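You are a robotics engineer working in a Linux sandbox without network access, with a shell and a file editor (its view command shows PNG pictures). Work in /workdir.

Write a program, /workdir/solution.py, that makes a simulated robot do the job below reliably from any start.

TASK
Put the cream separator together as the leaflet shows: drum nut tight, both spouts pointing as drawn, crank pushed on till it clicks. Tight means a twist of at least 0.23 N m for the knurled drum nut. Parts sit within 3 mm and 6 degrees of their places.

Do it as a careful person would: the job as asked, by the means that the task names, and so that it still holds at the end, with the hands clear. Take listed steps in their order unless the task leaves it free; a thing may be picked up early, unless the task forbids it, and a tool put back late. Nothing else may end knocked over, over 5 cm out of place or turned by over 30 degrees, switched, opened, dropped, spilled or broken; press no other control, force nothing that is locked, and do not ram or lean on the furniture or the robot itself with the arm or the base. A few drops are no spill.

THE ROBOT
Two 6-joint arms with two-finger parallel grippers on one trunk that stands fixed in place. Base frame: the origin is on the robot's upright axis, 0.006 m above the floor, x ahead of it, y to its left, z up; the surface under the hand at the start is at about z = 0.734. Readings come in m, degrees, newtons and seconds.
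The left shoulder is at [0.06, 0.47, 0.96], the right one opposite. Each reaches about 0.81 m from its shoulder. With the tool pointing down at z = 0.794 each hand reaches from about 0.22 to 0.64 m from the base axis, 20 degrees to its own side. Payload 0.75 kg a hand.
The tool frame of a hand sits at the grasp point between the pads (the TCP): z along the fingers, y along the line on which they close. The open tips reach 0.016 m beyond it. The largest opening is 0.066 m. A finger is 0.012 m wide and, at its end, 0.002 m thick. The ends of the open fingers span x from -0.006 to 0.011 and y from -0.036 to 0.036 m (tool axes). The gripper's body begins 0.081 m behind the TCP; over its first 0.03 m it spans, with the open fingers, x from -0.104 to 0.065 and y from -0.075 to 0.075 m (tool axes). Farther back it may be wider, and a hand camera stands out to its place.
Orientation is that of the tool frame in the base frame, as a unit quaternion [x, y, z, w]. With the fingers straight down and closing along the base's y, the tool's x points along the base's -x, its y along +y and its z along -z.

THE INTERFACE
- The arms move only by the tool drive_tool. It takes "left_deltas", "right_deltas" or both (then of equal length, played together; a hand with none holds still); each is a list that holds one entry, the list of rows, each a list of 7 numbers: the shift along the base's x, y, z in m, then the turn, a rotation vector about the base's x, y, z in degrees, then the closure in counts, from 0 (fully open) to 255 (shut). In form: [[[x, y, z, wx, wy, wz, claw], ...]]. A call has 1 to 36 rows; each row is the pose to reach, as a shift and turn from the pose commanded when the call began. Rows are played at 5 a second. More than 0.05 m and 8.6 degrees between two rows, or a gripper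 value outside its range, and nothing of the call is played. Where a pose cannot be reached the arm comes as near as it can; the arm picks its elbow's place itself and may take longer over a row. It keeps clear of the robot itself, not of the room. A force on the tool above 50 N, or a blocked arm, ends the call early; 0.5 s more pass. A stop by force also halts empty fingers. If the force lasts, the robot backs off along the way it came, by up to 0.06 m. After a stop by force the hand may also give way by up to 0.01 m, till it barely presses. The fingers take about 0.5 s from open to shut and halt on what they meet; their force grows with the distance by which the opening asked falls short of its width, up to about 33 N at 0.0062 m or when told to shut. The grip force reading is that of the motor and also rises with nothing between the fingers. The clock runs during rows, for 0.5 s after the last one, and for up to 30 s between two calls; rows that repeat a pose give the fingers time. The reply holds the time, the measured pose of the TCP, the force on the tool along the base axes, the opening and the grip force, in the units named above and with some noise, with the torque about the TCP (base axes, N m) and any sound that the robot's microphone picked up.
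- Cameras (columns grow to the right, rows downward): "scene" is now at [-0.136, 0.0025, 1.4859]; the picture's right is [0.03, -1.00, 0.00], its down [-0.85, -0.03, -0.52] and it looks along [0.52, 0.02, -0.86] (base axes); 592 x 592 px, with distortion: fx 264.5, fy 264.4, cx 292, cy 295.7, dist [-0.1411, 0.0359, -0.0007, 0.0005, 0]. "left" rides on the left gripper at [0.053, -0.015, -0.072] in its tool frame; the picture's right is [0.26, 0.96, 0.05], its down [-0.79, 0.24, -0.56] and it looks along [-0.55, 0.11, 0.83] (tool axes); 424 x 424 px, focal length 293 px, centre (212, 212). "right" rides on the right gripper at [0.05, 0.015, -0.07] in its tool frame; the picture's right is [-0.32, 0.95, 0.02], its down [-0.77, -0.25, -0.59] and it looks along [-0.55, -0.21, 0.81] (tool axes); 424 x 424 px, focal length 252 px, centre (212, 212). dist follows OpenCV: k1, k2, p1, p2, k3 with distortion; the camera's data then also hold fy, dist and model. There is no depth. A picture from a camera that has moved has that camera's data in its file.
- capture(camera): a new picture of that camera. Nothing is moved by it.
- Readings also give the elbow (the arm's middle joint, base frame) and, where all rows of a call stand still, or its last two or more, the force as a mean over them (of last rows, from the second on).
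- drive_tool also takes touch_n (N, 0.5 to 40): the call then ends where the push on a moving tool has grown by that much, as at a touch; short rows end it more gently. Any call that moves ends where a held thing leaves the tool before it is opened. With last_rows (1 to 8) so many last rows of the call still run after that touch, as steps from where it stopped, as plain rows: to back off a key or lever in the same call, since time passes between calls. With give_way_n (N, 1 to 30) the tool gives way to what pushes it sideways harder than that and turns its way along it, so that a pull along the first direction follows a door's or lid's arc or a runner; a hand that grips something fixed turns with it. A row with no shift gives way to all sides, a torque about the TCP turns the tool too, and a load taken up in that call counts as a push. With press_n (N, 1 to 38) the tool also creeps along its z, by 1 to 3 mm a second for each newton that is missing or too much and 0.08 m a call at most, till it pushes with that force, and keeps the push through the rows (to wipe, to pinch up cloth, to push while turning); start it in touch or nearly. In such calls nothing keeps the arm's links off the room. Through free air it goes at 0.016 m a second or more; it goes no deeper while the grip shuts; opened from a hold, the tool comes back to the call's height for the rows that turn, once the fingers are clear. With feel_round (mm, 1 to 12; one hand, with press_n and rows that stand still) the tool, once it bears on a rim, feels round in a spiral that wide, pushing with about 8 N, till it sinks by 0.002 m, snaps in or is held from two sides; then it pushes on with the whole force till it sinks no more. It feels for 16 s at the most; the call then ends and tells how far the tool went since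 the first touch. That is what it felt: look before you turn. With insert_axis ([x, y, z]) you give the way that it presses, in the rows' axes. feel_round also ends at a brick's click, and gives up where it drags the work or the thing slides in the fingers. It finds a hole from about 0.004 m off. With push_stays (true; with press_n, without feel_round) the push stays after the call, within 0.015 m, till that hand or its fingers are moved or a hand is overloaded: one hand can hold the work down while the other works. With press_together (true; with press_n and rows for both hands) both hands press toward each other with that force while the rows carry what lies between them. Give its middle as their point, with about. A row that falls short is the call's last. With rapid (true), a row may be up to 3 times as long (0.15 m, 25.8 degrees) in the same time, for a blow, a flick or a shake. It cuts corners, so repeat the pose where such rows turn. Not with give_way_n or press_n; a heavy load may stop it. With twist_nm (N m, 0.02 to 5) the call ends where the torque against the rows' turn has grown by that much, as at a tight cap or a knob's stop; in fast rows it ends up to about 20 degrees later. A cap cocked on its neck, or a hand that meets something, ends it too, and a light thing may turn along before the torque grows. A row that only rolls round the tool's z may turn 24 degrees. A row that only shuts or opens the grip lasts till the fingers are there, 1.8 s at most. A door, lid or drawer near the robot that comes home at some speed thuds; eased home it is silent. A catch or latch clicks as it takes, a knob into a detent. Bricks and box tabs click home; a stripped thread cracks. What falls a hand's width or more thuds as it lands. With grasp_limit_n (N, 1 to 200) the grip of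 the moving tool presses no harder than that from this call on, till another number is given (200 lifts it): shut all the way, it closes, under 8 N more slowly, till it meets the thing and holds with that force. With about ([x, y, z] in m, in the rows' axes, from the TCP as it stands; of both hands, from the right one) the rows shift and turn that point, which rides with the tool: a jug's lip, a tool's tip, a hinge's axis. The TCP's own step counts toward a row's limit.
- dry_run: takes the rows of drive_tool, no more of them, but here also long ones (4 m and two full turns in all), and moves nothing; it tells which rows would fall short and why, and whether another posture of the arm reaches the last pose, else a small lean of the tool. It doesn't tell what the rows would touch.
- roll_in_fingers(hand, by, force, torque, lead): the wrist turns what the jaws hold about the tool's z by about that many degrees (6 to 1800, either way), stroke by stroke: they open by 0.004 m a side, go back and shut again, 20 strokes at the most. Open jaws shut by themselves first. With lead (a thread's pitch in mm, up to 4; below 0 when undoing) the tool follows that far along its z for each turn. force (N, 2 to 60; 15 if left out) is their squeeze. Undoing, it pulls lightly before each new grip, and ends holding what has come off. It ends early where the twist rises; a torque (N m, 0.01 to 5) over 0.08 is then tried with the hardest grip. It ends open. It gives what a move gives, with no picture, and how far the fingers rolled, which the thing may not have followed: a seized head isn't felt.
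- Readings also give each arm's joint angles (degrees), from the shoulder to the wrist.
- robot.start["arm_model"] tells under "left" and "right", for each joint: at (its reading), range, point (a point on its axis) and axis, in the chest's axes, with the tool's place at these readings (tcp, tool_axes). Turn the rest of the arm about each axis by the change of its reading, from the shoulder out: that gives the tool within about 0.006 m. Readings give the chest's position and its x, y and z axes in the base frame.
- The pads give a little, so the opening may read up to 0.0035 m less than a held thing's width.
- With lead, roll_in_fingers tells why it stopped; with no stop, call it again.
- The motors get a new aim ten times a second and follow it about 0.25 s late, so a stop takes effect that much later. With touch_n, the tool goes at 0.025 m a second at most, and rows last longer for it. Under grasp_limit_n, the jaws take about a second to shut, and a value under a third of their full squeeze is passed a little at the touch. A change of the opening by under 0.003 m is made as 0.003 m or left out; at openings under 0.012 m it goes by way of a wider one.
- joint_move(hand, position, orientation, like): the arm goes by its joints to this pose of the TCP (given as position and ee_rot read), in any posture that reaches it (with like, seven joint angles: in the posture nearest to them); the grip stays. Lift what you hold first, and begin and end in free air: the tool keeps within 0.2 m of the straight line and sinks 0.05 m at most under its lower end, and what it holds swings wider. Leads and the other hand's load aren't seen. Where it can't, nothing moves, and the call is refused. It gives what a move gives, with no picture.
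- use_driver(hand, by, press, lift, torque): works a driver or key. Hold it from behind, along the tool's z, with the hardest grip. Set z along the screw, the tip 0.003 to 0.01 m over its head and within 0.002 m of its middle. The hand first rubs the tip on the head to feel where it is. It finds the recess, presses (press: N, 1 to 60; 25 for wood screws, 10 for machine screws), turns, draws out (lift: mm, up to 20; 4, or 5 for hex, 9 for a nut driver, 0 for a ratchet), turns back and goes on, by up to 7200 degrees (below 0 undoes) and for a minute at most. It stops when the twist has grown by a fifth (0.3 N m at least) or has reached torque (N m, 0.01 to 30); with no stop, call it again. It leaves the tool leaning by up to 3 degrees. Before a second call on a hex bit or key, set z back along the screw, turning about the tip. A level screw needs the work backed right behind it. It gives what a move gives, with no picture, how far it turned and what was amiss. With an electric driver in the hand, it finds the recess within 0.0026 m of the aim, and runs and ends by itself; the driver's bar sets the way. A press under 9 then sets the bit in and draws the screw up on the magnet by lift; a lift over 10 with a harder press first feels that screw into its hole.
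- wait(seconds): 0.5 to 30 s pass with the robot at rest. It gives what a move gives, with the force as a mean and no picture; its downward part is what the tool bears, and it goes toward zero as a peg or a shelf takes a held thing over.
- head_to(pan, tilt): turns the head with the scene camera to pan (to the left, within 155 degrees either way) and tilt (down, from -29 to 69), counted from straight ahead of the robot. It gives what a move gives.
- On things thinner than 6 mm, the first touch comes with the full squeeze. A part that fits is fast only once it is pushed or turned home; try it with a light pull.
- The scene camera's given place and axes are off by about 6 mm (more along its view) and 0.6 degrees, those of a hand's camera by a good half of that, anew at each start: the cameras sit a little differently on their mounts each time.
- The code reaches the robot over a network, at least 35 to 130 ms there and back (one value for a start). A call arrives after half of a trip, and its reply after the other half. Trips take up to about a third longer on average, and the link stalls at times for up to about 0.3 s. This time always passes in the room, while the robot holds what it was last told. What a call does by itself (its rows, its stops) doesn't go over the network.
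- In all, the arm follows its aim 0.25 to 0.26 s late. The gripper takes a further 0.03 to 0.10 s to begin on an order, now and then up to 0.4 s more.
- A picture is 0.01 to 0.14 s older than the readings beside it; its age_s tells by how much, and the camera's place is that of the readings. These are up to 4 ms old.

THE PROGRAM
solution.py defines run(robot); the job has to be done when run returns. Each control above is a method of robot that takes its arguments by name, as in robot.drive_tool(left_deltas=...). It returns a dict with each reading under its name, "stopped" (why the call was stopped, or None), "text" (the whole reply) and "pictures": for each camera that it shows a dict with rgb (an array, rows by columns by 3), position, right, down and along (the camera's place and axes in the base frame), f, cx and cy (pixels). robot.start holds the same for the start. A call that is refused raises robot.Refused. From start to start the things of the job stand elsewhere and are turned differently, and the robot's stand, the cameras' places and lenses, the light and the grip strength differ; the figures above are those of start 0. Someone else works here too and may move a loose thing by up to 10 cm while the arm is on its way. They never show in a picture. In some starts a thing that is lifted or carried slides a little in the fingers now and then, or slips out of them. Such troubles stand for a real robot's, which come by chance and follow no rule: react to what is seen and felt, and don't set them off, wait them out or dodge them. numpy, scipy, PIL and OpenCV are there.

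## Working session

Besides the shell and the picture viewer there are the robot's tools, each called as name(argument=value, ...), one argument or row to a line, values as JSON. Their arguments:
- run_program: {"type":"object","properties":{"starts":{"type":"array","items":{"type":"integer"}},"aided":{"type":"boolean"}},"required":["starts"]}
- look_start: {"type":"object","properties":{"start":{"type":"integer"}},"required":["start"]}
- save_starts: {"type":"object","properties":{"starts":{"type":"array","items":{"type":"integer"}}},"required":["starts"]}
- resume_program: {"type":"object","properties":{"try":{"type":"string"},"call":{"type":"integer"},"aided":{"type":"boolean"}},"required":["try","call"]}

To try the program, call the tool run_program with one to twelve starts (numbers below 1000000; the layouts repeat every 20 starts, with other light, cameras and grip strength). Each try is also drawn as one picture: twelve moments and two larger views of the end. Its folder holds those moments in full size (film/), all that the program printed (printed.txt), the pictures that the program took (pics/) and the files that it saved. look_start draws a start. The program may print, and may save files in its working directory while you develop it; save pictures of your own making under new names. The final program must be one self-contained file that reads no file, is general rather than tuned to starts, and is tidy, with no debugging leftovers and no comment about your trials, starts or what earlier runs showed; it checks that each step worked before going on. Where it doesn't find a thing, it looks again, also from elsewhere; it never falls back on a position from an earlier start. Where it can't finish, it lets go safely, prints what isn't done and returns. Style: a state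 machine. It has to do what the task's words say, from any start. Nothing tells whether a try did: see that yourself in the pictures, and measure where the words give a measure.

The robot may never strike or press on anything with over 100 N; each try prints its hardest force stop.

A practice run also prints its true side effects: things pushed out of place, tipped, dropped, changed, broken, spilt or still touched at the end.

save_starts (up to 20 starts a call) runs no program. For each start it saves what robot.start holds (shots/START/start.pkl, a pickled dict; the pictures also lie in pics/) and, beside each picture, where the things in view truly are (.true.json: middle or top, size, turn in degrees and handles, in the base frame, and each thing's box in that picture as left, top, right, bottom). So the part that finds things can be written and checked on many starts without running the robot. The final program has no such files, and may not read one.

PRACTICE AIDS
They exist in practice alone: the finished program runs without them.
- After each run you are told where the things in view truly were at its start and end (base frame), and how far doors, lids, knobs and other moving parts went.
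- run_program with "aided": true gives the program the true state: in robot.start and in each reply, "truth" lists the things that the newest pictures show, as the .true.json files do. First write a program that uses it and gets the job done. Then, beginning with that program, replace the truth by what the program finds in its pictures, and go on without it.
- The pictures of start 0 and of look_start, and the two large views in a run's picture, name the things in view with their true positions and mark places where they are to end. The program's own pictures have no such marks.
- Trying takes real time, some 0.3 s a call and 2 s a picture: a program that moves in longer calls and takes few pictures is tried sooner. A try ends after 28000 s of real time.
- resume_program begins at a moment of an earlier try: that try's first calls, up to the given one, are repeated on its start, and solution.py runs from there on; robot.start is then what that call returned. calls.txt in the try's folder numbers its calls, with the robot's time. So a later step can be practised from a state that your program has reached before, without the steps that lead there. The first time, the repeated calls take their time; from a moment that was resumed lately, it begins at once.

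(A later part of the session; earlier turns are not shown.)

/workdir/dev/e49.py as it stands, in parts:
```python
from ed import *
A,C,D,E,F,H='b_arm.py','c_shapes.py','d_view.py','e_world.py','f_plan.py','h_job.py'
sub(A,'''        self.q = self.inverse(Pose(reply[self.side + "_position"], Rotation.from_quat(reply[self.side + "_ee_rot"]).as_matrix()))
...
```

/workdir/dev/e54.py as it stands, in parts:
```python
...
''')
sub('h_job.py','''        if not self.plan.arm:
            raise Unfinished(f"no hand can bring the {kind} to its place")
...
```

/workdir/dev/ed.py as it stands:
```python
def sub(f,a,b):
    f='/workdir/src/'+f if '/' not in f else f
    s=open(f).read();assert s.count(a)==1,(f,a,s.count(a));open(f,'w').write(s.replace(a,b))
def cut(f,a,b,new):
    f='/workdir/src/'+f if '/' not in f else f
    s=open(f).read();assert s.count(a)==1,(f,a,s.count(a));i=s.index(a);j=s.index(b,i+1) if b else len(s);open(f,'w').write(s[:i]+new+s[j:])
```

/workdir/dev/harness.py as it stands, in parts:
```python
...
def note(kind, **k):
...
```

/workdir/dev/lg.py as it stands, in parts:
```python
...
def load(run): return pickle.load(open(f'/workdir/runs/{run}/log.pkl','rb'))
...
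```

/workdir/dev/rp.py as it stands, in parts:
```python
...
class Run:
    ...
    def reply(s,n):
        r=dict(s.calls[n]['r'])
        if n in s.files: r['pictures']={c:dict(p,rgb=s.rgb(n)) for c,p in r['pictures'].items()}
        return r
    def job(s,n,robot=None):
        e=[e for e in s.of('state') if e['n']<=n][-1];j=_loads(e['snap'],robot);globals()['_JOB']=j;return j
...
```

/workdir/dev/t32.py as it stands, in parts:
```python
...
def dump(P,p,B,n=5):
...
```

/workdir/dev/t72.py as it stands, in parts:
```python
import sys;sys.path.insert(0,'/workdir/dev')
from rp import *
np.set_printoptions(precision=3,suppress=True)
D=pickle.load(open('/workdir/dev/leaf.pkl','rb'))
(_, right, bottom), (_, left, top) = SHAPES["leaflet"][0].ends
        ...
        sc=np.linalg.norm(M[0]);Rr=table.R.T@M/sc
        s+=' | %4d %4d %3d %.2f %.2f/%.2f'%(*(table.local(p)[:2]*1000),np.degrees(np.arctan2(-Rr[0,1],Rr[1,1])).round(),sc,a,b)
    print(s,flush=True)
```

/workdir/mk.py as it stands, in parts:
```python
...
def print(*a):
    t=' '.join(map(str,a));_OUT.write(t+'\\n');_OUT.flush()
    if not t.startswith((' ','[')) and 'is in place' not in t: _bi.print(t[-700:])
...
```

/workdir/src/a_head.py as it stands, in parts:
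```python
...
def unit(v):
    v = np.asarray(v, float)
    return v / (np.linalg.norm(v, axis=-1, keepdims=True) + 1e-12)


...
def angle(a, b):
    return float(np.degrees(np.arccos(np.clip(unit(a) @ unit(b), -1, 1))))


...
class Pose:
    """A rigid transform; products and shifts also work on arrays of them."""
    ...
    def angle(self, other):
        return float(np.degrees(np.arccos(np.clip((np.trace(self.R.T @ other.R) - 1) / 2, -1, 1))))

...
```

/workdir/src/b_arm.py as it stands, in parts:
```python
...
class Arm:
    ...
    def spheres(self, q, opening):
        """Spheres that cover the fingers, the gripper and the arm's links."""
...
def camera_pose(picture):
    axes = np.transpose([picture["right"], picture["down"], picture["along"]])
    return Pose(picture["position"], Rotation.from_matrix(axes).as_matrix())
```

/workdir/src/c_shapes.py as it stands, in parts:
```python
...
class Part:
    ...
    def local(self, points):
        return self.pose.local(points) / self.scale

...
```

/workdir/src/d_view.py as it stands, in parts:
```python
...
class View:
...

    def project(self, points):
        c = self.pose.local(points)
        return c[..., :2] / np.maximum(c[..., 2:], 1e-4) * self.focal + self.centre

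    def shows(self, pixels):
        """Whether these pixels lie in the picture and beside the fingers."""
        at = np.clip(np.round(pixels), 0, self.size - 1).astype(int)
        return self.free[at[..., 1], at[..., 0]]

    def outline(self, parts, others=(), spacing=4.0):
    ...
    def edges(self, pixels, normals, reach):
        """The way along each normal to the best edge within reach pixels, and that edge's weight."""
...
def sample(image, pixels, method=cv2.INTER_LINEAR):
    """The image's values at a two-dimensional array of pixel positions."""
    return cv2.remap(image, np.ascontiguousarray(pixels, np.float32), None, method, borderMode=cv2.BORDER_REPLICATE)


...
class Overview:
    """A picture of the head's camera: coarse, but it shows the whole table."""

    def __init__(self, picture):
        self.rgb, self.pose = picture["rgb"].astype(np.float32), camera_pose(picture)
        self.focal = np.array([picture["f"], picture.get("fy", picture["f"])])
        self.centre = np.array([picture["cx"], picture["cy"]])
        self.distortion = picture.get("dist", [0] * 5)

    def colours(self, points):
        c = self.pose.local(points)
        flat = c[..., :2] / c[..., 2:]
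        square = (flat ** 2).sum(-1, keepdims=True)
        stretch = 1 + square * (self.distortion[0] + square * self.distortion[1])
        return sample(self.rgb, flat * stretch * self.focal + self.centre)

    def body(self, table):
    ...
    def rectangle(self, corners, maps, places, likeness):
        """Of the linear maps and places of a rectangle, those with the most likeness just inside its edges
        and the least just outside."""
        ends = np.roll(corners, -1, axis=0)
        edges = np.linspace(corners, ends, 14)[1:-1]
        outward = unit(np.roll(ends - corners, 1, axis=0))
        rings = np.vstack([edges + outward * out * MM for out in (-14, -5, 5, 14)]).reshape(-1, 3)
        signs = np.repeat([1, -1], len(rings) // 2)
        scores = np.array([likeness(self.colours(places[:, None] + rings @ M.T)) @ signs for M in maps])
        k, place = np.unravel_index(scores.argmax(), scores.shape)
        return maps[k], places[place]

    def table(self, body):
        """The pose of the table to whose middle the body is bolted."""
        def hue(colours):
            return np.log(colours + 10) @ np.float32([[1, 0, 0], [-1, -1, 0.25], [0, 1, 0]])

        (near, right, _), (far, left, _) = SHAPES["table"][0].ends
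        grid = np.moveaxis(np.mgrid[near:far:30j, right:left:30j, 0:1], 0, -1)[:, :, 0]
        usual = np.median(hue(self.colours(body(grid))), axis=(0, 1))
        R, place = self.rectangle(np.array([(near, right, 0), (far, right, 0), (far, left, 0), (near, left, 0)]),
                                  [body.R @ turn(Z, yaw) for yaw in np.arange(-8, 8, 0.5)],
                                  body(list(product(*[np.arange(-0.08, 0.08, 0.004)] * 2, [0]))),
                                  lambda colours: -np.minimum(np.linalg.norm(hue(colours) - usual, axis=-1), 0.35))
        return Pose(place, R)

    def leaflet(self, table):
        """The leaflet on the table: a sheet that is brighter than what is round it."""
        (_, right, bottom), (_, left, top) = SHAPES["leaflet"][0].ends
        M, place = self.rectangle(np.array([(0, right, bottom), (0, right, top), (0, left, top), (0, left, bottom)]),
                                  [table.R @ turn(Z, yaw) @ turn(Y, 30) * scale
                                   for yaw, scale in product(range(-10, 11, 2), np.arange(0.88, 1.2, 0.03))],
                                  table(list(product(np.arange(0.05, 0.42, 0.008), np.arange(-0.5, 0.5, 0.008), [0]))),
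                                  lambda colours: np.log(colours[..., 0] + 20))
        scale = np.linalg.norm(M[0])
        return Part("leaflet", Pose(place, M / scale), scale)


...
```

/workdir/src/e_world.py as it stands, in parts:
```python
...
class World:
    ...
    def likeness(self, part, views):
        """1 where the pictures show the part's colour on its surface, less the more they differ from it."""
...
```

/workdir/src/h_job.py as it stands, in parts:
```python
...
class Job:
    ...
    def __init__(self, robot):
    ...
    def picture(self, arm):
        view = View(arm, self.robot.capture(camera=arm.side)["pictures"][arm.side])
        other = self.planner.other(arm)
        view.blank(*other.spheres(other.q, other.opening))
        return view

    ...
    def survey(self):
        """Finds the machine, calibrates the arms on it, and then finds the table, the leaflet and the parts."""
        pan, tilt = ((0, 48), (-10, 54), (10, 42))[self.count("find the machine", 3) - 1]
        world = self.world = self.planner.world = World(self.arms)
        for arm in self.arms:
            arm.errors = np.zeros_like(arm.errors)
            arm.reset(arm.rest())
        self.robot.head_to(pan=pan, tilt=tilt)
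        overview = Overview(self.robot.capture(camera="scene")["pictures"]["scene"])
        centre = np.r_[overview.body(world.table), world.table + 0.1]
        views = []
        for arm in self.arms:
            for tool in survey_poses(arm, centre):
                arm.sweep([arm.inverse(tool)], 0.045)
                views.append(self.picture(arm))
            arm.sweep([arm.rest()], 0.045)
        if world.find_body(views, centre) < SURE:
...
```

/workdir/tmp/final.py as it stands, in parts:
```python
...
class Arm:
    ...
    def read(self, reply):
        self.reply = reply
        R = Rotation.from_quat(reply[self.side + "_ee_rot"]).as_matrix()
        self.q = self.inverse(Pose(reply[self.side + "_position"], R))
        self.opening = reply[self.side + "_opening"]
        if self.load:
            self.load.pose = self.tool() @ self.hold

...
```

```bash
cd /workdir && cat dev/ed.py; grep -n "def spheres" -A22 src/b_arm.py; grep -n "def rest" -A8 src/b_arm.py; cat > dev/e55.py <<'E'
import sys;sys.path.insert(0,'/workdir/dev')
from ed import *
sub('d_view.py','''    def colours(self, points):
        c = self.pose.local(points)
        flat = c[..., :2] / c[..., 2:]
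        square = (flat ** 2).sum(-1, keepdims=True)
        stretch = 1 + square * (self.distortion[0] + square * self.distortion[1])
        return sample(self.rgb, flat * stretch * self.focal + self.centre)
''','''    def project(self, points):
        c = self.pose.local(points)
        flat = c[..., :2] / c[..., 2:]
        square = (flat ** 2).sum(-1, keepdims=True)
        return flat * (1 + square * (self.distortion[0] + square * self.distortion[1])) * self.focal + self.centre

    def colours(self, points):
        return sample(self.rgb, self.project(points))
''')
sub('d_view.py','''    def __init__(self, picture):
        self.rgb, self.pose = picture["rgb"].astype(np.float32), camera_pose(picture)''','''    def __init__(self, picture, arms):
        self.rgb, self.pose = picture["rgb"].astype(np.float32), camera_pose(picture)''')
sub('d_view.py','''        self.distortion = picture.get("dist", [0] * 5)
''','''        self.distortion = picture.get("dist", [0] * 5)
        self.hidden = np.zeros(self.rgb.shape[:2], np.uint8)  # by the arms
        for arm in arms:
            for centre, radius in zip(*arm.spheres(arm.q, arm.opening)):
                if unit(self.pose.local(centre))[2] > 0.5:
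                    rim = centre + radius * unit(np.array(list(product((-1, -0.3, 0.3, 1), repeat=3))))
                    cv2.fillConvexPoly(self.hidden, cv2.convexHull(self.project(rim).astype(np.int32)), 1)
''')
sub('d_view.py','''        """Of the linear maps and places of a rectangle, those with the most likeness just inside its edges
        and the least just outside."""
''','''        """Of the linear maps and places of a rectangle, those at which the likeness, an image, drops the most
        evenly all along its edges."""
        def score(M):
            pixels = self.project(places[:, None] + rings @ M.T)
            drop = [0.5, 0.5, -0.5, -0.5] @ sample(likeness, pixels).reshape(len(places), 4, -1)
            unseen = sample(self.hidden, pixels).reshape(len(places), 4, -1).any(1)
            return np.where(unseen, 0.3, np.clip(drop / 0.35, -1, 1)).mean(1)

''')
sub('d_view.py','''        signs = np.repeat([1, -1], len(rings) // 2)
        scores = np.array([likeness(self.colours(places[:, None] + rings @ M.T)) @ signs for M in maps])
''','''        scores = np.array([score(M) for M in maps])
''')
sub('d_view.py','''lambda colours: -np.minimum(np.linalg.norm(hue(colours) - usual, axis=-1), 0.35))''','''-np.minimum(np.linalg.norm(hue(self.rgb) - usual, axis=-1), 0.35))''')
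sub('d_view.py','''lambda colours: np.log(colours[..., 0] + 20))''','''np.log(self.rgb[..., 0] + 20))''')
sub('d_view.py','''        k, place = np.unravel_index(scores.argmax(), scores.shape)
''','''        k, place = np.unravel_index(scores.argmax(), scores.shape)
        note(kind="rect", best=scores.max(), other=scores[:, np.linalg.norm(places - places[place], axis=1) > 0.06].max())
''')
sub('h_job.py','''["pictures"]["scene"])''','''["pictures"]["scene"], self.arms)''')
E
python dev/e55.py; grep -n "def note" -A25 dev/harness.py
```

```text
def sub(f,a,b):
    f='/workdir/src/'+f if '/' not in f else f
    s=open(f).read();assert s.count(a)==1,(f,a,s.count(a));open(f,'w').write(s.replace(a,b))
def cut(f,a,b,new):
    f='/workdir/src/'+f if '/' not in f else f
    s=open(f).read();assert s.count(a)==1,(f,a,s.count(a));i=s.index(a);j=s.index(b,i+1) if b else len(s);open(f,'w').write(s[:i]+new+s[j:])
146:    def spheres(self, q, opening):
147-        """Spheres that cover the fingers, the gripper and the arm's links."""
148-        frames = self.frames(q + self.errors[5:11])
149-        fingers = FINGER_SPHERES + [0, opening / 2, 0, 0]
150-        hand = np.vstack([fingers, fingers * [1, -1, 1, 1], GRIPPER_SPHERES * [1, -self.sign, 1, 1]])
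151-        links = np.vstack([np.linspace(frames[4].p, frames[2].p, 10),
152-                           np.linspace(frames[2].p, frames[1].p, 6)[1:3]])
153-        return self.base()(np.vstack([frames[6](hand[:, :3]), links])), np.r_[hand[:, 3], np.full(len(links), 0.042)]
154-
155-    def band(self, q):
156-        """Sag and friction: the middle and the half width of the range in which each joint rests beside its aim."""
157-        frames = self.frames(q)
158-        centres = np.array([(frames[1].p + frames[2].p) / 2, (frames[2].p + frames[4].p) / 2,
159-                            frames[6]([-0.02, 0, -0.1])])
160-        shoulder, elbow, roll = (self.WEIGHTS[j - 1:] @ np.cross(Z, centres[j - 1:] - frames[j].p) @ frames[j].R @ axis
161-                                 for j, axis in ((1, Y), (2, Y), (3, X)))
162-        return self.lag + np.radians([[0, 0.5 + 0.115 * shoulder, 0.1 * elbow, 0.6 * roll, 0, 0],
163-                                      [0.16, 0.55 + 0.075 * shoulder, 0.4, 0.2, 0.2, 0.2]]).T
164-
165-    def learn(self, travel):
166-        """Kalman update of each joint's band from where it has come to rest."""
167-        self.lag_doubt += np.diag(np.radians([0.06, 0.005]) ** 2 + (travel * np.array([0.012, 0.002])) ** 2)
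168-        for j, (middle, half) in enumerate(self.band(self.q)):
128:    def rest(self):
129-        return self.inverse(Pose(self.shoulder + [0.2, 0, 0.19], turn(Y, 180)))
130-
131-    def reaches(self, path):
132-        return ((path > self.LIMITS[0] - self.SPARE) & (path < self.LIMITS[1] + self.SPARE)).all()
133-
134-    def within_reach(self, tool, point):
135-        """The tool's pose, leant a little about a point if the arm would otherwise be stretched too far."""
136-        wrist = backed(tool, self.links[2]).p
23:def note(kind, **k):
24-    n = _SPY[0].n if _SPY[0] else 0
25-    if kind == 'state':
26-        job = k.pop('job'); k['done'] = job.done; k['snap'] = _dumps(job); _G['_JOB'] = job
27-        print('[%d] %s %d %s  cpu %.0f' % (n, k['state'].upper(), job.done, (STEPS + ['-'])[job.done], _time.process_time()))
28-        if _UNTIL and _UNTIL(job, k['state']): _LOG.append(dict(kind=kind, n=n, **k)); raise _Halt()
29-    elif kind == 'track':
30-        p = k.pop('part'); g = k.pop('guess'); w = _JOB.world
31-        k['views'] = [dict(n=_RGB.get(id(v.rgb), (0,))[0], side=v.arm.side, p=v.pose.p, R=v.pose.R, f=v.focal, c=v.centre, free=np.packbits(v.free)) for v in k['views']]
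32-        k['part'] = (p.kind, p.pose.p, p.pose.R); k['parts'] = [(o.kind, o.pose.p, o.pose.R, o.place) for o in w.parts if o is not p]; k['scale'] = w.scale
33-        if sys._getframe(2).f_code.co_name != 'settle': print('   track', p.kind, [v['n'] for v in k['views']], 'merit', ' '.join('%d' % (m * 100) for m in k['merits']), 'moved', (p.pose.p - g.p) * 1e3, np.degrees(rotvec(p.pose.R @ g.R.T)), 'on body', w.one('body').local(p.pose.p) * 1e3 if p.place != 'table' else '')
34-    elif kind == 'miss':
35-        a = k.pop('arm'); g = k.pop('goal'); F = turn(Z, heading(g.p - a.shoulder))
36-        k['miss'] = (a.tool().p - g.p) @ F * 1e3
37-        print('   [%d] miss' % n, k['miss'], '%.1fdeg' % a.tool().angle(g), 'open %.1f' % (a.opening * 1e3), 'F', np.array(a.reply.get(a.side + '_mean force', a.reply[a.side + '_force'])) @ F, 'T', np.array(a.reply[a.side + '_ft_torque']).tolist())
38-    elif kind == 'plan':
39-        p = k.pop('plan')
40-        if p.arm: print('   plan %.2f' % p.cost, p.arm.side, 'lean %.0f' % (angle(p.hold.axis, -Z) * np.sign(-p.hold.R[2, 0] + 1e-6)), 'q', np.round(np.degrees(p.arm.joints(_JOB.part.pose @ p.hold))), np.round(np.degrees(p.arm.joints(p.goal.pose @ p.hold))))
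41-        else: print('   no plan')
42-    elif kind == 'find': print('   find', k['what'], ' '.join('%d' % (m * 100) for m, p in k['tried'][:10 if k['what'] == 'disc' else 3]), k['tried'][0][1].tolist() if k['tried'] else '')
43-    elif kind not in ('call', 'start'): print('   [%d]' % n, kind, k)
44-    _LOG.append(dict(kind=kind, n=n, **k))
45-def _slim(r):
46-    r = dict(r); r['pictures'] = {c: {a: b for a, b in p.items() if a != 'rgb'} for c, p in r.get('pictures', {}).items()}; return r
47-class _Spy:
48-    def __init__(s, r): s._r = r; s.start = r.start; s.Refused = r.Refused; s.n = 0
```

```bash
cd /workdir && cat > dev/e56.py <<'E'
import sys;sys.path.insert(0,'/workdir/dev')
from ed import *
cut('d_view.py','''        def score(M):''','''        ends = np.roll(corners, -1, axis=0)''','''        def score(M):
            across = sample(likeness, self.project(places[:, None] + rings @ M.T)).reshape(len(places), 4, -1)
            return np.nansum(np.clip([0.5, 0.5, -0.5, -0.5] @ across, -0.35, 0.35), axis=1)

        likeness = np.where(self.hidden, np.nan, likeness).astype(np.float32)
''')
E
python dev/e56.py; cat > dev/t73.py <<'E'
import sys;sys.path.insert(0,'/workdir/dev')
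from rp import *
import rp
np.set_printoptions(precision=3,suppress=True)
D=pickle.load(open('/workdir/dev/leaf.pkl','rb'))
N=[]
rp.note=lambda kind,**k:N.append(k)
R0=Run('056:306');j=R0.job(60)
out={}
for o in D[int(sys.argv[1])::2]:
    R=Run(o['name']);m=max(n for n in R.calls if R.calls[n]['name']=='head_to' and n<40)
    j=R.job(0)
    for a in j.arms: a.read(R.reply(m))
    t=time.process_time()
    ov=Overview(o['pic'],j.arms);b=Pose(*o['body']);table=ov.table(b);L=ov.leaflet(table)
    t=time.process_time()-t
    ob=getattr(R.job(o['views'][0]['n']).world,'bench',None)
    out[o['name']]=(L.pose.p,L.pose.R,L.scale)
    print(o['name'],'table',(b.local(table.p)[:2]*1e3).round(),'d',None if ob is None else ((table.p-ob.pose.p)[:2]*1e3).round(),None if ob is None else round(table.angle(ob.pose),1),'leaf',(table.local(L.pose.p)[:2]*1e3).round(),'%.2f'%L.scale,'d',((L.pose.p-o['old'][0])[:2]*1e3).round(),'%.2f/%.2f'%(N[-1]['best']/16.8,N[-1]['other']/16.8),'%.0fs'%t,flush=True)
pickle.dump(out,open('/workdir/tmp/leaf%s.pkl'%sys.argv[1],'wb'))
E
(python dev/t73.py 0 > tmp/l0.txt &  python dev/t73.py 1 > tmp/l1.txt; wait); cat tmp/l0.txt tmp/l1.txt | awk '{split($1,a,":"); print a[2]%20, $0}' | sort -n
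```

```text
0 028:100 table [ -4. -16.] d [-0.  0.] 0.1 leaf [242. 412.] 1.00 d [-8.  1.] 0.98/0.61 9s
0 037:200 table [ 4. 20.] d [-5.  5.] 0.0 leaf [250. 412.] 1.00 d [-5. -3.] 0.98/0.60 10s
0 047:220 table [-16.  -4.] d [-0.  1.] 0.4 leaf [234. 396.] 0.97 d [-5.  0.] 0.99/0.59 9s
0 056:300 table [0. 0.] d [0. 1.] 0.0 leaf [242. 404.] 0.97 d [0. 1.] 0.98/0.59 9s
1 037:201 table [-12.  -4.] d [-5.  4.] 0.2 leaf [242. 388.] 1.15 d [-11.  -5.] 0.97/0.65 10s
1 047:221 table [-4.  4.] d [-4.  0.] 0.4 leaf [234. 404.] 1.12 d [ 2. -6.] 0.99/0.63 9s
1 056:301 table [-8. -4.] d [-4. -1.] 0.1 leaf [234. 388.] 1.12 d [-11.  -9.] 1.00/0.61 9s
2 037:202 table [12. -4.] d [1. 4.] 0.6 leaf [234. 404.] 1.03 d [-12.  -4.] 0.99/0.60 10s
2 047:222 table [-12.   0.] d [-1. -1.] 0.5 leaf [242. 396.] 0.97 d [ 4. -0.] 0.94/0.57 9s
2 056:302 table [ 4. -8.] d [0. 0.] 0.0 leaf [242. 404.] 1.00 d [-7.  2.] 1.00/0.62 9s
3 037:203 table [-20.  20.] d [-1. -1.] 0.2 leaf [234. 404.] 1.00 d [ -7. -10.] 0.98/0.62 9s
3 047:223 table [ -8. -28.] d [-5.  3.] 0.0 leaf [242. 412.] 0.97 d [-12. -13.] 0.99/0.59 9s
3 056:303 table [ 0. -4.] d [-9.  4.] 0.1 leaf [242. 412.] 1.00 d [ -7. -13.] 0.99/0.57 9s
4 029:204 table [ 8. 12.] d [1. 3.] 0.0 leaf [218. 412.] 1.00 d [-9. -3.] 0.98/0.67 9s
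4 045:224 table [ 0. -4.] d [-0. -1.] 0.0 leaf [218. 404.] 1.00 d [-9. -8.] 0.94/0.56 10s
4 048:244 table [-16.  12.] d [1. 2.] 0.4 leaf [218. 396.] 0.97 d [-3. -4.] 0.98/0.61 9s
5 037:205 table [ 24. -12.] d [-5.  4.] 0.0 leaf [202. 436.] 1.09 d [-4. -4.] 0.99/0.62 10s
5 047:225 table [-12.   0.] d [-0.  1.] 0.0 leaf [218. 396.] 1.06 d [ 1. -7.] 0.99/0.58 9s
5 056:305 table [8. 0.] d [0. 1.] 0.1 leaf [210. 404.] 1.09 d [ -6. -16.] 1.00/0.61 8s
6 037:206 table [8. 0.] d [-8.  0.] 0.5 leaf [314. 388.] 0.91 d [92.  7.] 0.71/0.69 10s
6 047:226 table [28. -4.] d [-12.  -1.] 1.5 leaf [218. 428.] 1.09 d [ 2. 36.] 0.70/0.64 9s
6 056:306 table [  0. -12.] d [-1.  1.] 0.4 leaf [322. 396.] 0.88 d [17.  9.] 0.69/0.64 8s
7 028:107 table [-4. 16.] d [-7. -1.] 0.5 leaf [242. 420.] 1.12 d [ 6. -5.] 0.77/0.65 9s
7 029:207 table [-12.  12.] d [-3. -0.] 0.0 leaf [226. 412.] 1.12 d [-3. -0.] 0.80/0.61 9s
7 045:227 table [ -4. -16.] d [-3. -0.] 0.4 leaf [234. 420.] 1.12 d [1. 2.] 0.97/0.65 9s
8 037:208 table [16. 12.] d [ 1. 13.] 2.9 leaf [274. 372.] 1.03 d [-3.  2.] 0.98/0.58 10s
8 047:228 table [ 0. -4.] d [1. 1.] 0.4 leaf [234. 388.] 1.03 d [-9.  4.] 0.98/0.58 9s
8 056:308 table [ -4. -12.] d [-4.  2.] 0.1 leaf [250. 380.] 1.03 d [-3.  2.] 0.99/0.62 9s
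9 037:209 table [-8. 12.] d [2. 3.] 0.1 leaf [194. 348.] 1.03 d [-5. -6.] 0.96/0.56 10s
9 047:229 table [-4.  8.] d [-8. -1.] 0.1 leaf [210. 380.] 1.09 d [-7. -9.] 0.96/0.62 9s
9 056:309 table [-24.   4.] d [-0.  3.] 0.3 leaf [218. 364.] 1.03 d [ 6. -4.] 0.97/0.56 8s
10 028:110 table [4. 8.] d [-0.  1.] 0.1 leaf [242. 420.] 1.03 d [1. 1.] 0.93/0.59 9s
10 029:210 table [ 16. -16.] d [0. 1.] 0.0 leaf [226. 420.] 1.00 d [1. 1.] 0.95/0.54 9s
10 045:230 table [ 0. -8.] d [-4. -0.] 0.0 leaf [226. 420.] 1.03 d [-3. -8.] 0.95/0.57 10s
11 028:111 table [  4. -12.] d [-0.  1.] 0.4 leaf [226. 396.] 1.15 d [-11.  -5.] 0.98/0.62 10s
11 029:211 table [ 4. 20.] d [4. 5.] 0.5 leaf [210. 348.] 1.09 d [-8. -6.] 0.98/0.61 9s
11 045:231 table [ 4. -4.] d [-0.  1.] 0.2 leaf [218. 364.] 1.12 d [-7. -8.] 0.98/0.62 10s
11 050:311 table [ 0. -4.] d [-1. -0.] 0.1 leaf [226. 380.] 1.12 d [-0. -1.] 0.98/0.62 9s
12 029:212 table [-4. -4.] d [-5.  4.] 0.5 leaf [234. 388.] 1.18 d [-8. -2.] 1.00/0.65 9s
12 045:232 table [  0. -12.] d [-3.  0.] 0.4 leaf [226. 372.] 1.12 d [-0. -9.] 1.00/0.61 9s
13 028:113 table [12.  8.] d [-4.  4.] 0.3 leaf [234. 404.] 1.09 d [  2. -10.] 0.88/0.58 9s
13 029:213 table [ 4. 20.] d [-5.  1.] 0.1 leaf [242. 412.] 1.09 d [12.  1.] 0.92/0.64 9s
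13 045:233 table [-4.  4.] d [0. 1.] 0.1 leaf [218. 396.] 1.06 d [9. 0.] 0.92/0.63 9s
14 029:214 table [-4.  4.] d [-0.  0.] 0.1 leaf [186. 348.] 1.12 d [-8. -0.] 0.99/0.64 10s
14 045:234 table [ 4. 16.] d [-4.  4.] 0.6 leaf [194. 348.] 1.12 d [-9. -6.] 0.97/0.63 9s
15 028:115 table [ 4. 12.] d [ 1. -3.] 0.6 leaf [242. 404.] 1.00 d [ 5. -1.] 0.99/0.58 10s
15 029:215 table [0. 0.] d [-3.  0.] 0.0 leaf [242. 412.] 1.00 d [5. 0.] 1.00/0.59 9s
15 045:235 table [ 8. -4.] d [1. 4.] 0.1 leaf [234. 428.] 1.03 d [-6.  4.] 0.99/0.58 9s
15 050:315 table [4. 0.] d [-4.  4.] 0.2 leaf [242. 436.] 1.06 d [-13.  -3.] 0.99/0.58 9s
16 028:116 table [ -4. -24.] d [-5.  2.] 0.3 leaf [250. 420.] 1.03 d [ 9. -3.] 0.94/0.56 9s
16 029:216 table [  8. -12.] d [-4.  3.] 0.1 leaf [234. 420.] 1.06 d [-11. -13.] 0.99/0.64 9s
16 045:236 table [ -8. -20.] d [0. 4.] 0.5 leaf [226. 412.] 1.03 d [-3. -7.] 0.98/0.58 9s
16 048:256 table [-8.  0.] d [-0. -0.] 0.1 leaf [242. 412.] 1.03 d [ 1. -8.] 0.98/0.59 9s
17 028:117 table [-4.  8.] d [-8.  1.] 0.0 leaf [242. 428.] 1.12 d [0. 0.] 0.96/0.59 10s
17 037:217 table [8. 8.] d [-8.  5.] 0.5 leaf [242. 412.] 1.12 d [-5. -9.] 0.98/0.60 10s
17 047:237 table [ 8. 16.] d [0. 4.] 0.0 leaf [250. 428.] 1.15 d [-1. -4.] 0.96/0.61 9s
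17 056:317 table [ 4. -4.] d [-0.  3.] 0.1 leaf [234. 420.] 1.15 d [-1. -5.] 1.00/0.66 9s
18 028:118 table [16.  4.] d [-0.  1.] 0.1 leaf [218. 380.] 1.06 d [1. 0.] 0.98/0.60 9s
18 037:218 table [12. -8.] d [-1.  0.] 0.4 leaf [218. 396.] 1.09 d [-4.  2.] 0.98/0.64 9s
18 047:238 table [12.  8.] d [-1.  0.] 0.0 leaf [202. 364.] 1.09 d [-8. -8.] 0.98/0.63 9s
18 056:318 table [ 8. -4.] d [-1.  5.] 0.1 leaf [210. 372.] 1.06 d [-1. -3.] 0.99/0.57 9s
19 028:119 table [-24.  -4.] d [ 1. -1.] 0.2 leaf [234. 372.] 1.12 d [ 2. -2.] 0.98/0.61 9s
19 029:219 table [-4. -8.] d [-3.  3.] 0.0 leaf [250. 380.] 1.15 d [-3. -5.] 0.98/0.62 9s
19 045:239 table [-4.  4.] d [-3. -0.] 0.1 leaf [242. 380.] 1.18 d [-2.  7.] 0.99/0.61 9s
```

```bash
cd /workdir && cp old/src56/d_view.py old/src56/h_job.py src/ && grep -n "room" src/*.py; grep -n "def clearance" -A22 src/f_plan.py; grep -n "def route" -A60 src/f_plan.py; grep -n "def viewpoint" -A36 src/f_plan.py; python - <<'E'
import pickle,numpy as np
D=pickle.load(open('/workdir/dev/leaf.pkl','rb'))
print(sorted({int(o['name'].split(':')[1])%20:(round(o['body'][0][1],2),round(o['body'][0][0],2)) for o in D}.items(),key=lambda t:t[1]).__repr__().replace('np.float64',''))
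E
```

```text
src/b_arm.py:142:        room = np.degrees(np.minimum(q - self.LIMITS[0], self.LIMITS[1] - q))
src/b_arm.py:143:        cost = np.maximum(0, 1 - room / [10, 5, 30, 60, 15, 20]) ** 2 @ [1, 1, 3, 1, 1, 1]
src/b_arm.py:144:        return cost + np.where(room.min(-1) < 0, np.inf, 0)
src/c_shapes.py:183:    """A thing in the room. Its place is "table", "hand", "lost", or on the machine: "put" till it is checked,
src/e_world.py:3:# ---------------------------------------------------------------- what is known of the room
src/e_world.py:22:        self.room = [Part("robot", Pose(), 1.0)]  # what else is in the arms' way
src/f_plan.py:205:        for part in (*self.world.room, *compress(parts, near)):
src/f_plan.py:262:        others, (low, high) = self.standing(part) + world.room, world.bench.solids[0].ends[:, :2]
src/f_plan.py:316:        """Postures by which the hand gains room step by step, from q out into the open; None if it is shut in."""
src/f_plan.py:317:        path, room = [q], self.clearance(arm, q)
src/f_plan.py:318:        while room < wanted:
src/f_plan.py:329:            if gained < min(room - MM, 0.004) or len(path) > 24:
src/f_plan.py:331:            path, room = path + [step], gained
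src/h_job.py:86:        """Moves an arm to a posture by a free way, after the other arm has made room if need be."""
src/h_job.py:136:        """A planner for the room as it will be at this step."""
src/h_job.py:242:        world.room[1:] = [Part("walls", world.bench.pose, 1.0), self.leaflet]
289:    def clearance(self, arm, q):
290-        centres, radii = arm.spheres(q, arm.opening)
291-        if arm.load:
292-            points = arm.load.at(arm.tool(q) @ arm.hold).surface(0.02)
293-            centres, radii = np.vstack([centres, points]), np.r_[radii, np.full(len(points), 0.002)]
294-        gap = self.gaps(centres, radii, self.standing(arm.load)).min()
295-        return min(gap, self.apart(arm, centres, radii) - 0.02) if arm in self.world.arms else gap
296-
297-    def apart(self, arm, centres, radii):
298-        """The distance of these spheres from the other arm and its load."""
299-        other = self.other(arm)
300-        theirs, sizes = other.spheres(other.q, other.opening)
301-        gap = (cdist(centres, theirs) - sizes).min(1)
302-        return ((np.minimum(gap, other.load.distance(centres, 0.2)) if other.load else gap) - radii).min()
303-
304-    def escape(self, arm):
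305-        """Where the hand goes to get clear of the work: straight back, or another way if that is barred."""
306-        tool = arm.tool()
307-        inward = unit((arm.shoulder - tool.p) * [1, 1, 0])
308-        options = []
309-        for rank, way in enumerate(unit([-tool.axis, Z - tool.axis, Z, 2 * Z + inward, inward - tool.axis, inward])):
310-            path = [arm.joints(tool.shifted(way * distance)) for distance in (0.006, 0.014, 0.028, APPROACH)]
311-            brushes = sum(max(0, -self.clearance(arm, q)) for q in path)
334:    def route(self, arm, goal, wanted=MARGIN):
335-        """Postures through which the arm gets to the goal without touching anything, or None."""
336-        def exits(q):
337-            tool = arm.tool(q)
338-            inward = unit((arm.shoulder - tool.p) * [1, 1, 0])
339-            shifts = [Z * up + inward * back
340-                      for up, back in product((0.04, 0.12, 0.22, 0.32, 0), (0, 0.05, 0.2)) if up or back]
341-            shifts += [Z * up + np.cross(Z, inward) * aside for up, aside in product((0.02, 0.25), (-0.1, 0.1))]
342-            moved = [arm.joints(tool.shifted(shift)) for shift in (*shifts, -0.1 * tool.axis)]
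343-            return [p for p in moved if arm.strain(p) < np.inf and self.clearance(arm, p) > MARGIN]
344-
345-        @lru_cache(None)
346-        def clear(i, j):
347-            steps = np.linspace(nodes[i], nodes[j], int(arm.way(nodes[i], nodes[j]) / 0.015) + 2)[1:-1]
348-            return all(self.clearance(arm, q) > MARGIN - 0.003 for q in [*steps[2::5], *steps])
349-
350-        out, home = (self.climb(arm, q, wanted) or self.climb(arm, q, MARGIN) for q in (arm.q, goal))
351-        if not out or not home:
352-            return None
353-        nodes = [out[-1], home[-1], *exits(out[-1]), *exits(home[-1])]
354-        lengths = np.array([[arm.way(a, b) + 0.03 for a in nodes] for b in nodes])
355-        if not arm.load:
356-            places = np.array([arm.tool(q).p for q in nodes])
357-            depths = np.maximum(0, self.world.table + OVERHEAD - places[:, 2])
358-            lengths += 40 * np.maximum.outer(depths, depths) * cdist(places[:, :2], places[:, :2])
359-        while True:
360-            before, chain = dijkstra(lengths, indices=1, return_predecessors=True)[1], [0]
361-            while chain[-1] > 1 or len(chain) == 1:
362-                chain.append(before[chain[-1]])
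363-            if chain[-1] < 0:
364-                return self.route(arm, goal, wanted + MARGIN) if wanted < 3 * MARGIN else None
365-            barred = next((leg for leg in zip(chain, chain[1:]) if not clear(*sorted(leg))), None)
366-            if not barred:
367-                return out[1:] + [nodes[k] for k in chain[1:-1]] + home[::-1]
368-            lengths[barred] = lengths[barred[::-1]] = 0
369-
370-    def viewpoint(self, arm, points, distance, dip, avoid=()):
371-        """A posture from which the arm's camera sees most of the points, from elsewhere than the eyes to avoid."""
372-        target, other = points.mean(0), self.other(arm)
373-        theirs, sizes = other.spheres(other.q, other.opening)
374-        options = []
375-        for swing, steeper, farther in product(range(-60, 61, 20), (-12, 0, 12, 25), (1, 1.25, 1.6, 2.1)):
376-            tool = arm.gaze(target, heading(target - arm.shoulder) + swing, min(dip + steeper, 85), distance * farther)
377-            eye, q = tool(arm.mount.p), arm.joints(tool)
378-            stale = sum(max(0, 1 - angle(eye - target, old - target) / 35) for old in avoid)
379-            cost = arm.strain(q) + (swing / 120) ** 2 + (steeper / 40) ** 2 + 2 * (farther - 1) + 2 * stale
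380-            options.append((cost, q, eye))
381-        best = (np.inf, None)
382-        for cost, q, eye in sorted(options, key=lambda option: option[0]):
383-            if cost >= best[0]:
384-                break
385-            centres, radii = arm.spheres(q, WIDEST)
386-            if self.clearance(arm, q) > 0.025 and self.apart(arm, centres, radii) > 0.08:
387-                rays, to = unit(points - eye), theirs - eye
388-                hidden = ((to ** 2).sum(1) - (rays @ to.T) ** 2 < sizes ** 2).any(1)
389-                for part in self.standing():
390-                    hidden |= part.hides(points, eye)
391-                best = min(best, (cost + 4 * hidden.mean(), q), key=lambda option: option[0])
392-        return best[1]
370:    def viewpoint(self, arm, points, distance, dip, avoid=()):
371-        """A posture from which the arm's camera sees most of the points, from elsewhere than the eyes to avoid."""
372-        target, other = points.mean(0), self.other(arm)
373-        theirs, sizes = other.spheres(other.q, other.opening)
374-        options = []
375-        for swing, steeper, farther in product(range(-60, 61, 20), (-12, 0, 12, 25), (1, 1.25, 1.6, 2.1)):
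376-            tool = arm.gaze(target, heading(target - arm.shoulder) + swing, min(dip + steeper, 85), distance * farther)
377-            eye, q = tool(arm.mount.p), arm.joints(tool)
378-            stale = sum(max(0, 1 - angle(eye - target, old - target) / 35) for old in avoid)
379-            cost = arm.strain(q) + (swing / 120) ** 2 + (steeper / 40) ** 2 + 2 * (farther - 1) + 2 * stale
380-            options.append((cost, q, eye))
381-        best = (np.inf, None)
382-        for cost, q, eye in sorted(options, key=lambda option: option[0]):
383-            if cost >= best[0]:
384-                break
385-            centres, radii = arm.spheres(q, WIDEST)
386-            if self.clearance(arm, q) > 0.025 and self.apart(arm, centres, radii) > 0.08:
387-                rays, to = unit(points - eye), theirs - eye
388-                hidden = ((to ** 2).sum(1) - (rays @ to.T) ** 2 < sizes ** 2).any(1)
389-                for part in self.standing():
390-                    hidden |= part.hides(points, eye)
391-                best = min(best, (cost + 4 * hidden.mean(), q), key=lambda option: option[0])
392-        return best[1]
[(4, ((-0.09), (0.52))), (17, ((-0.07), (0.55))), (19, ((-0.01), (0.55))), (12, ((0.02), (0.5))), (3, ((0.02), (0.52))), (8, ((0.04), (0.51))), (15, ((0.05), (0.49))), (2, ((0.05), (0.51))), (0, ((0.05), (0.51))), (1, ((0.06), (0.5))), (5, ((0.08), (0.46))), (18, ((0.08), (0.49))), (9, ((0.09), (0.51))), (16, ((0.09), (0.52))), (10, ((0.11), (0.44))), (11, ((0.13), (0.5))), (7, ((0.14), (0.47))), (13, ((0.14), (0.49))), (14, ((0.18), (0.5))), (6, ((0.27), (0.47)))]
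```

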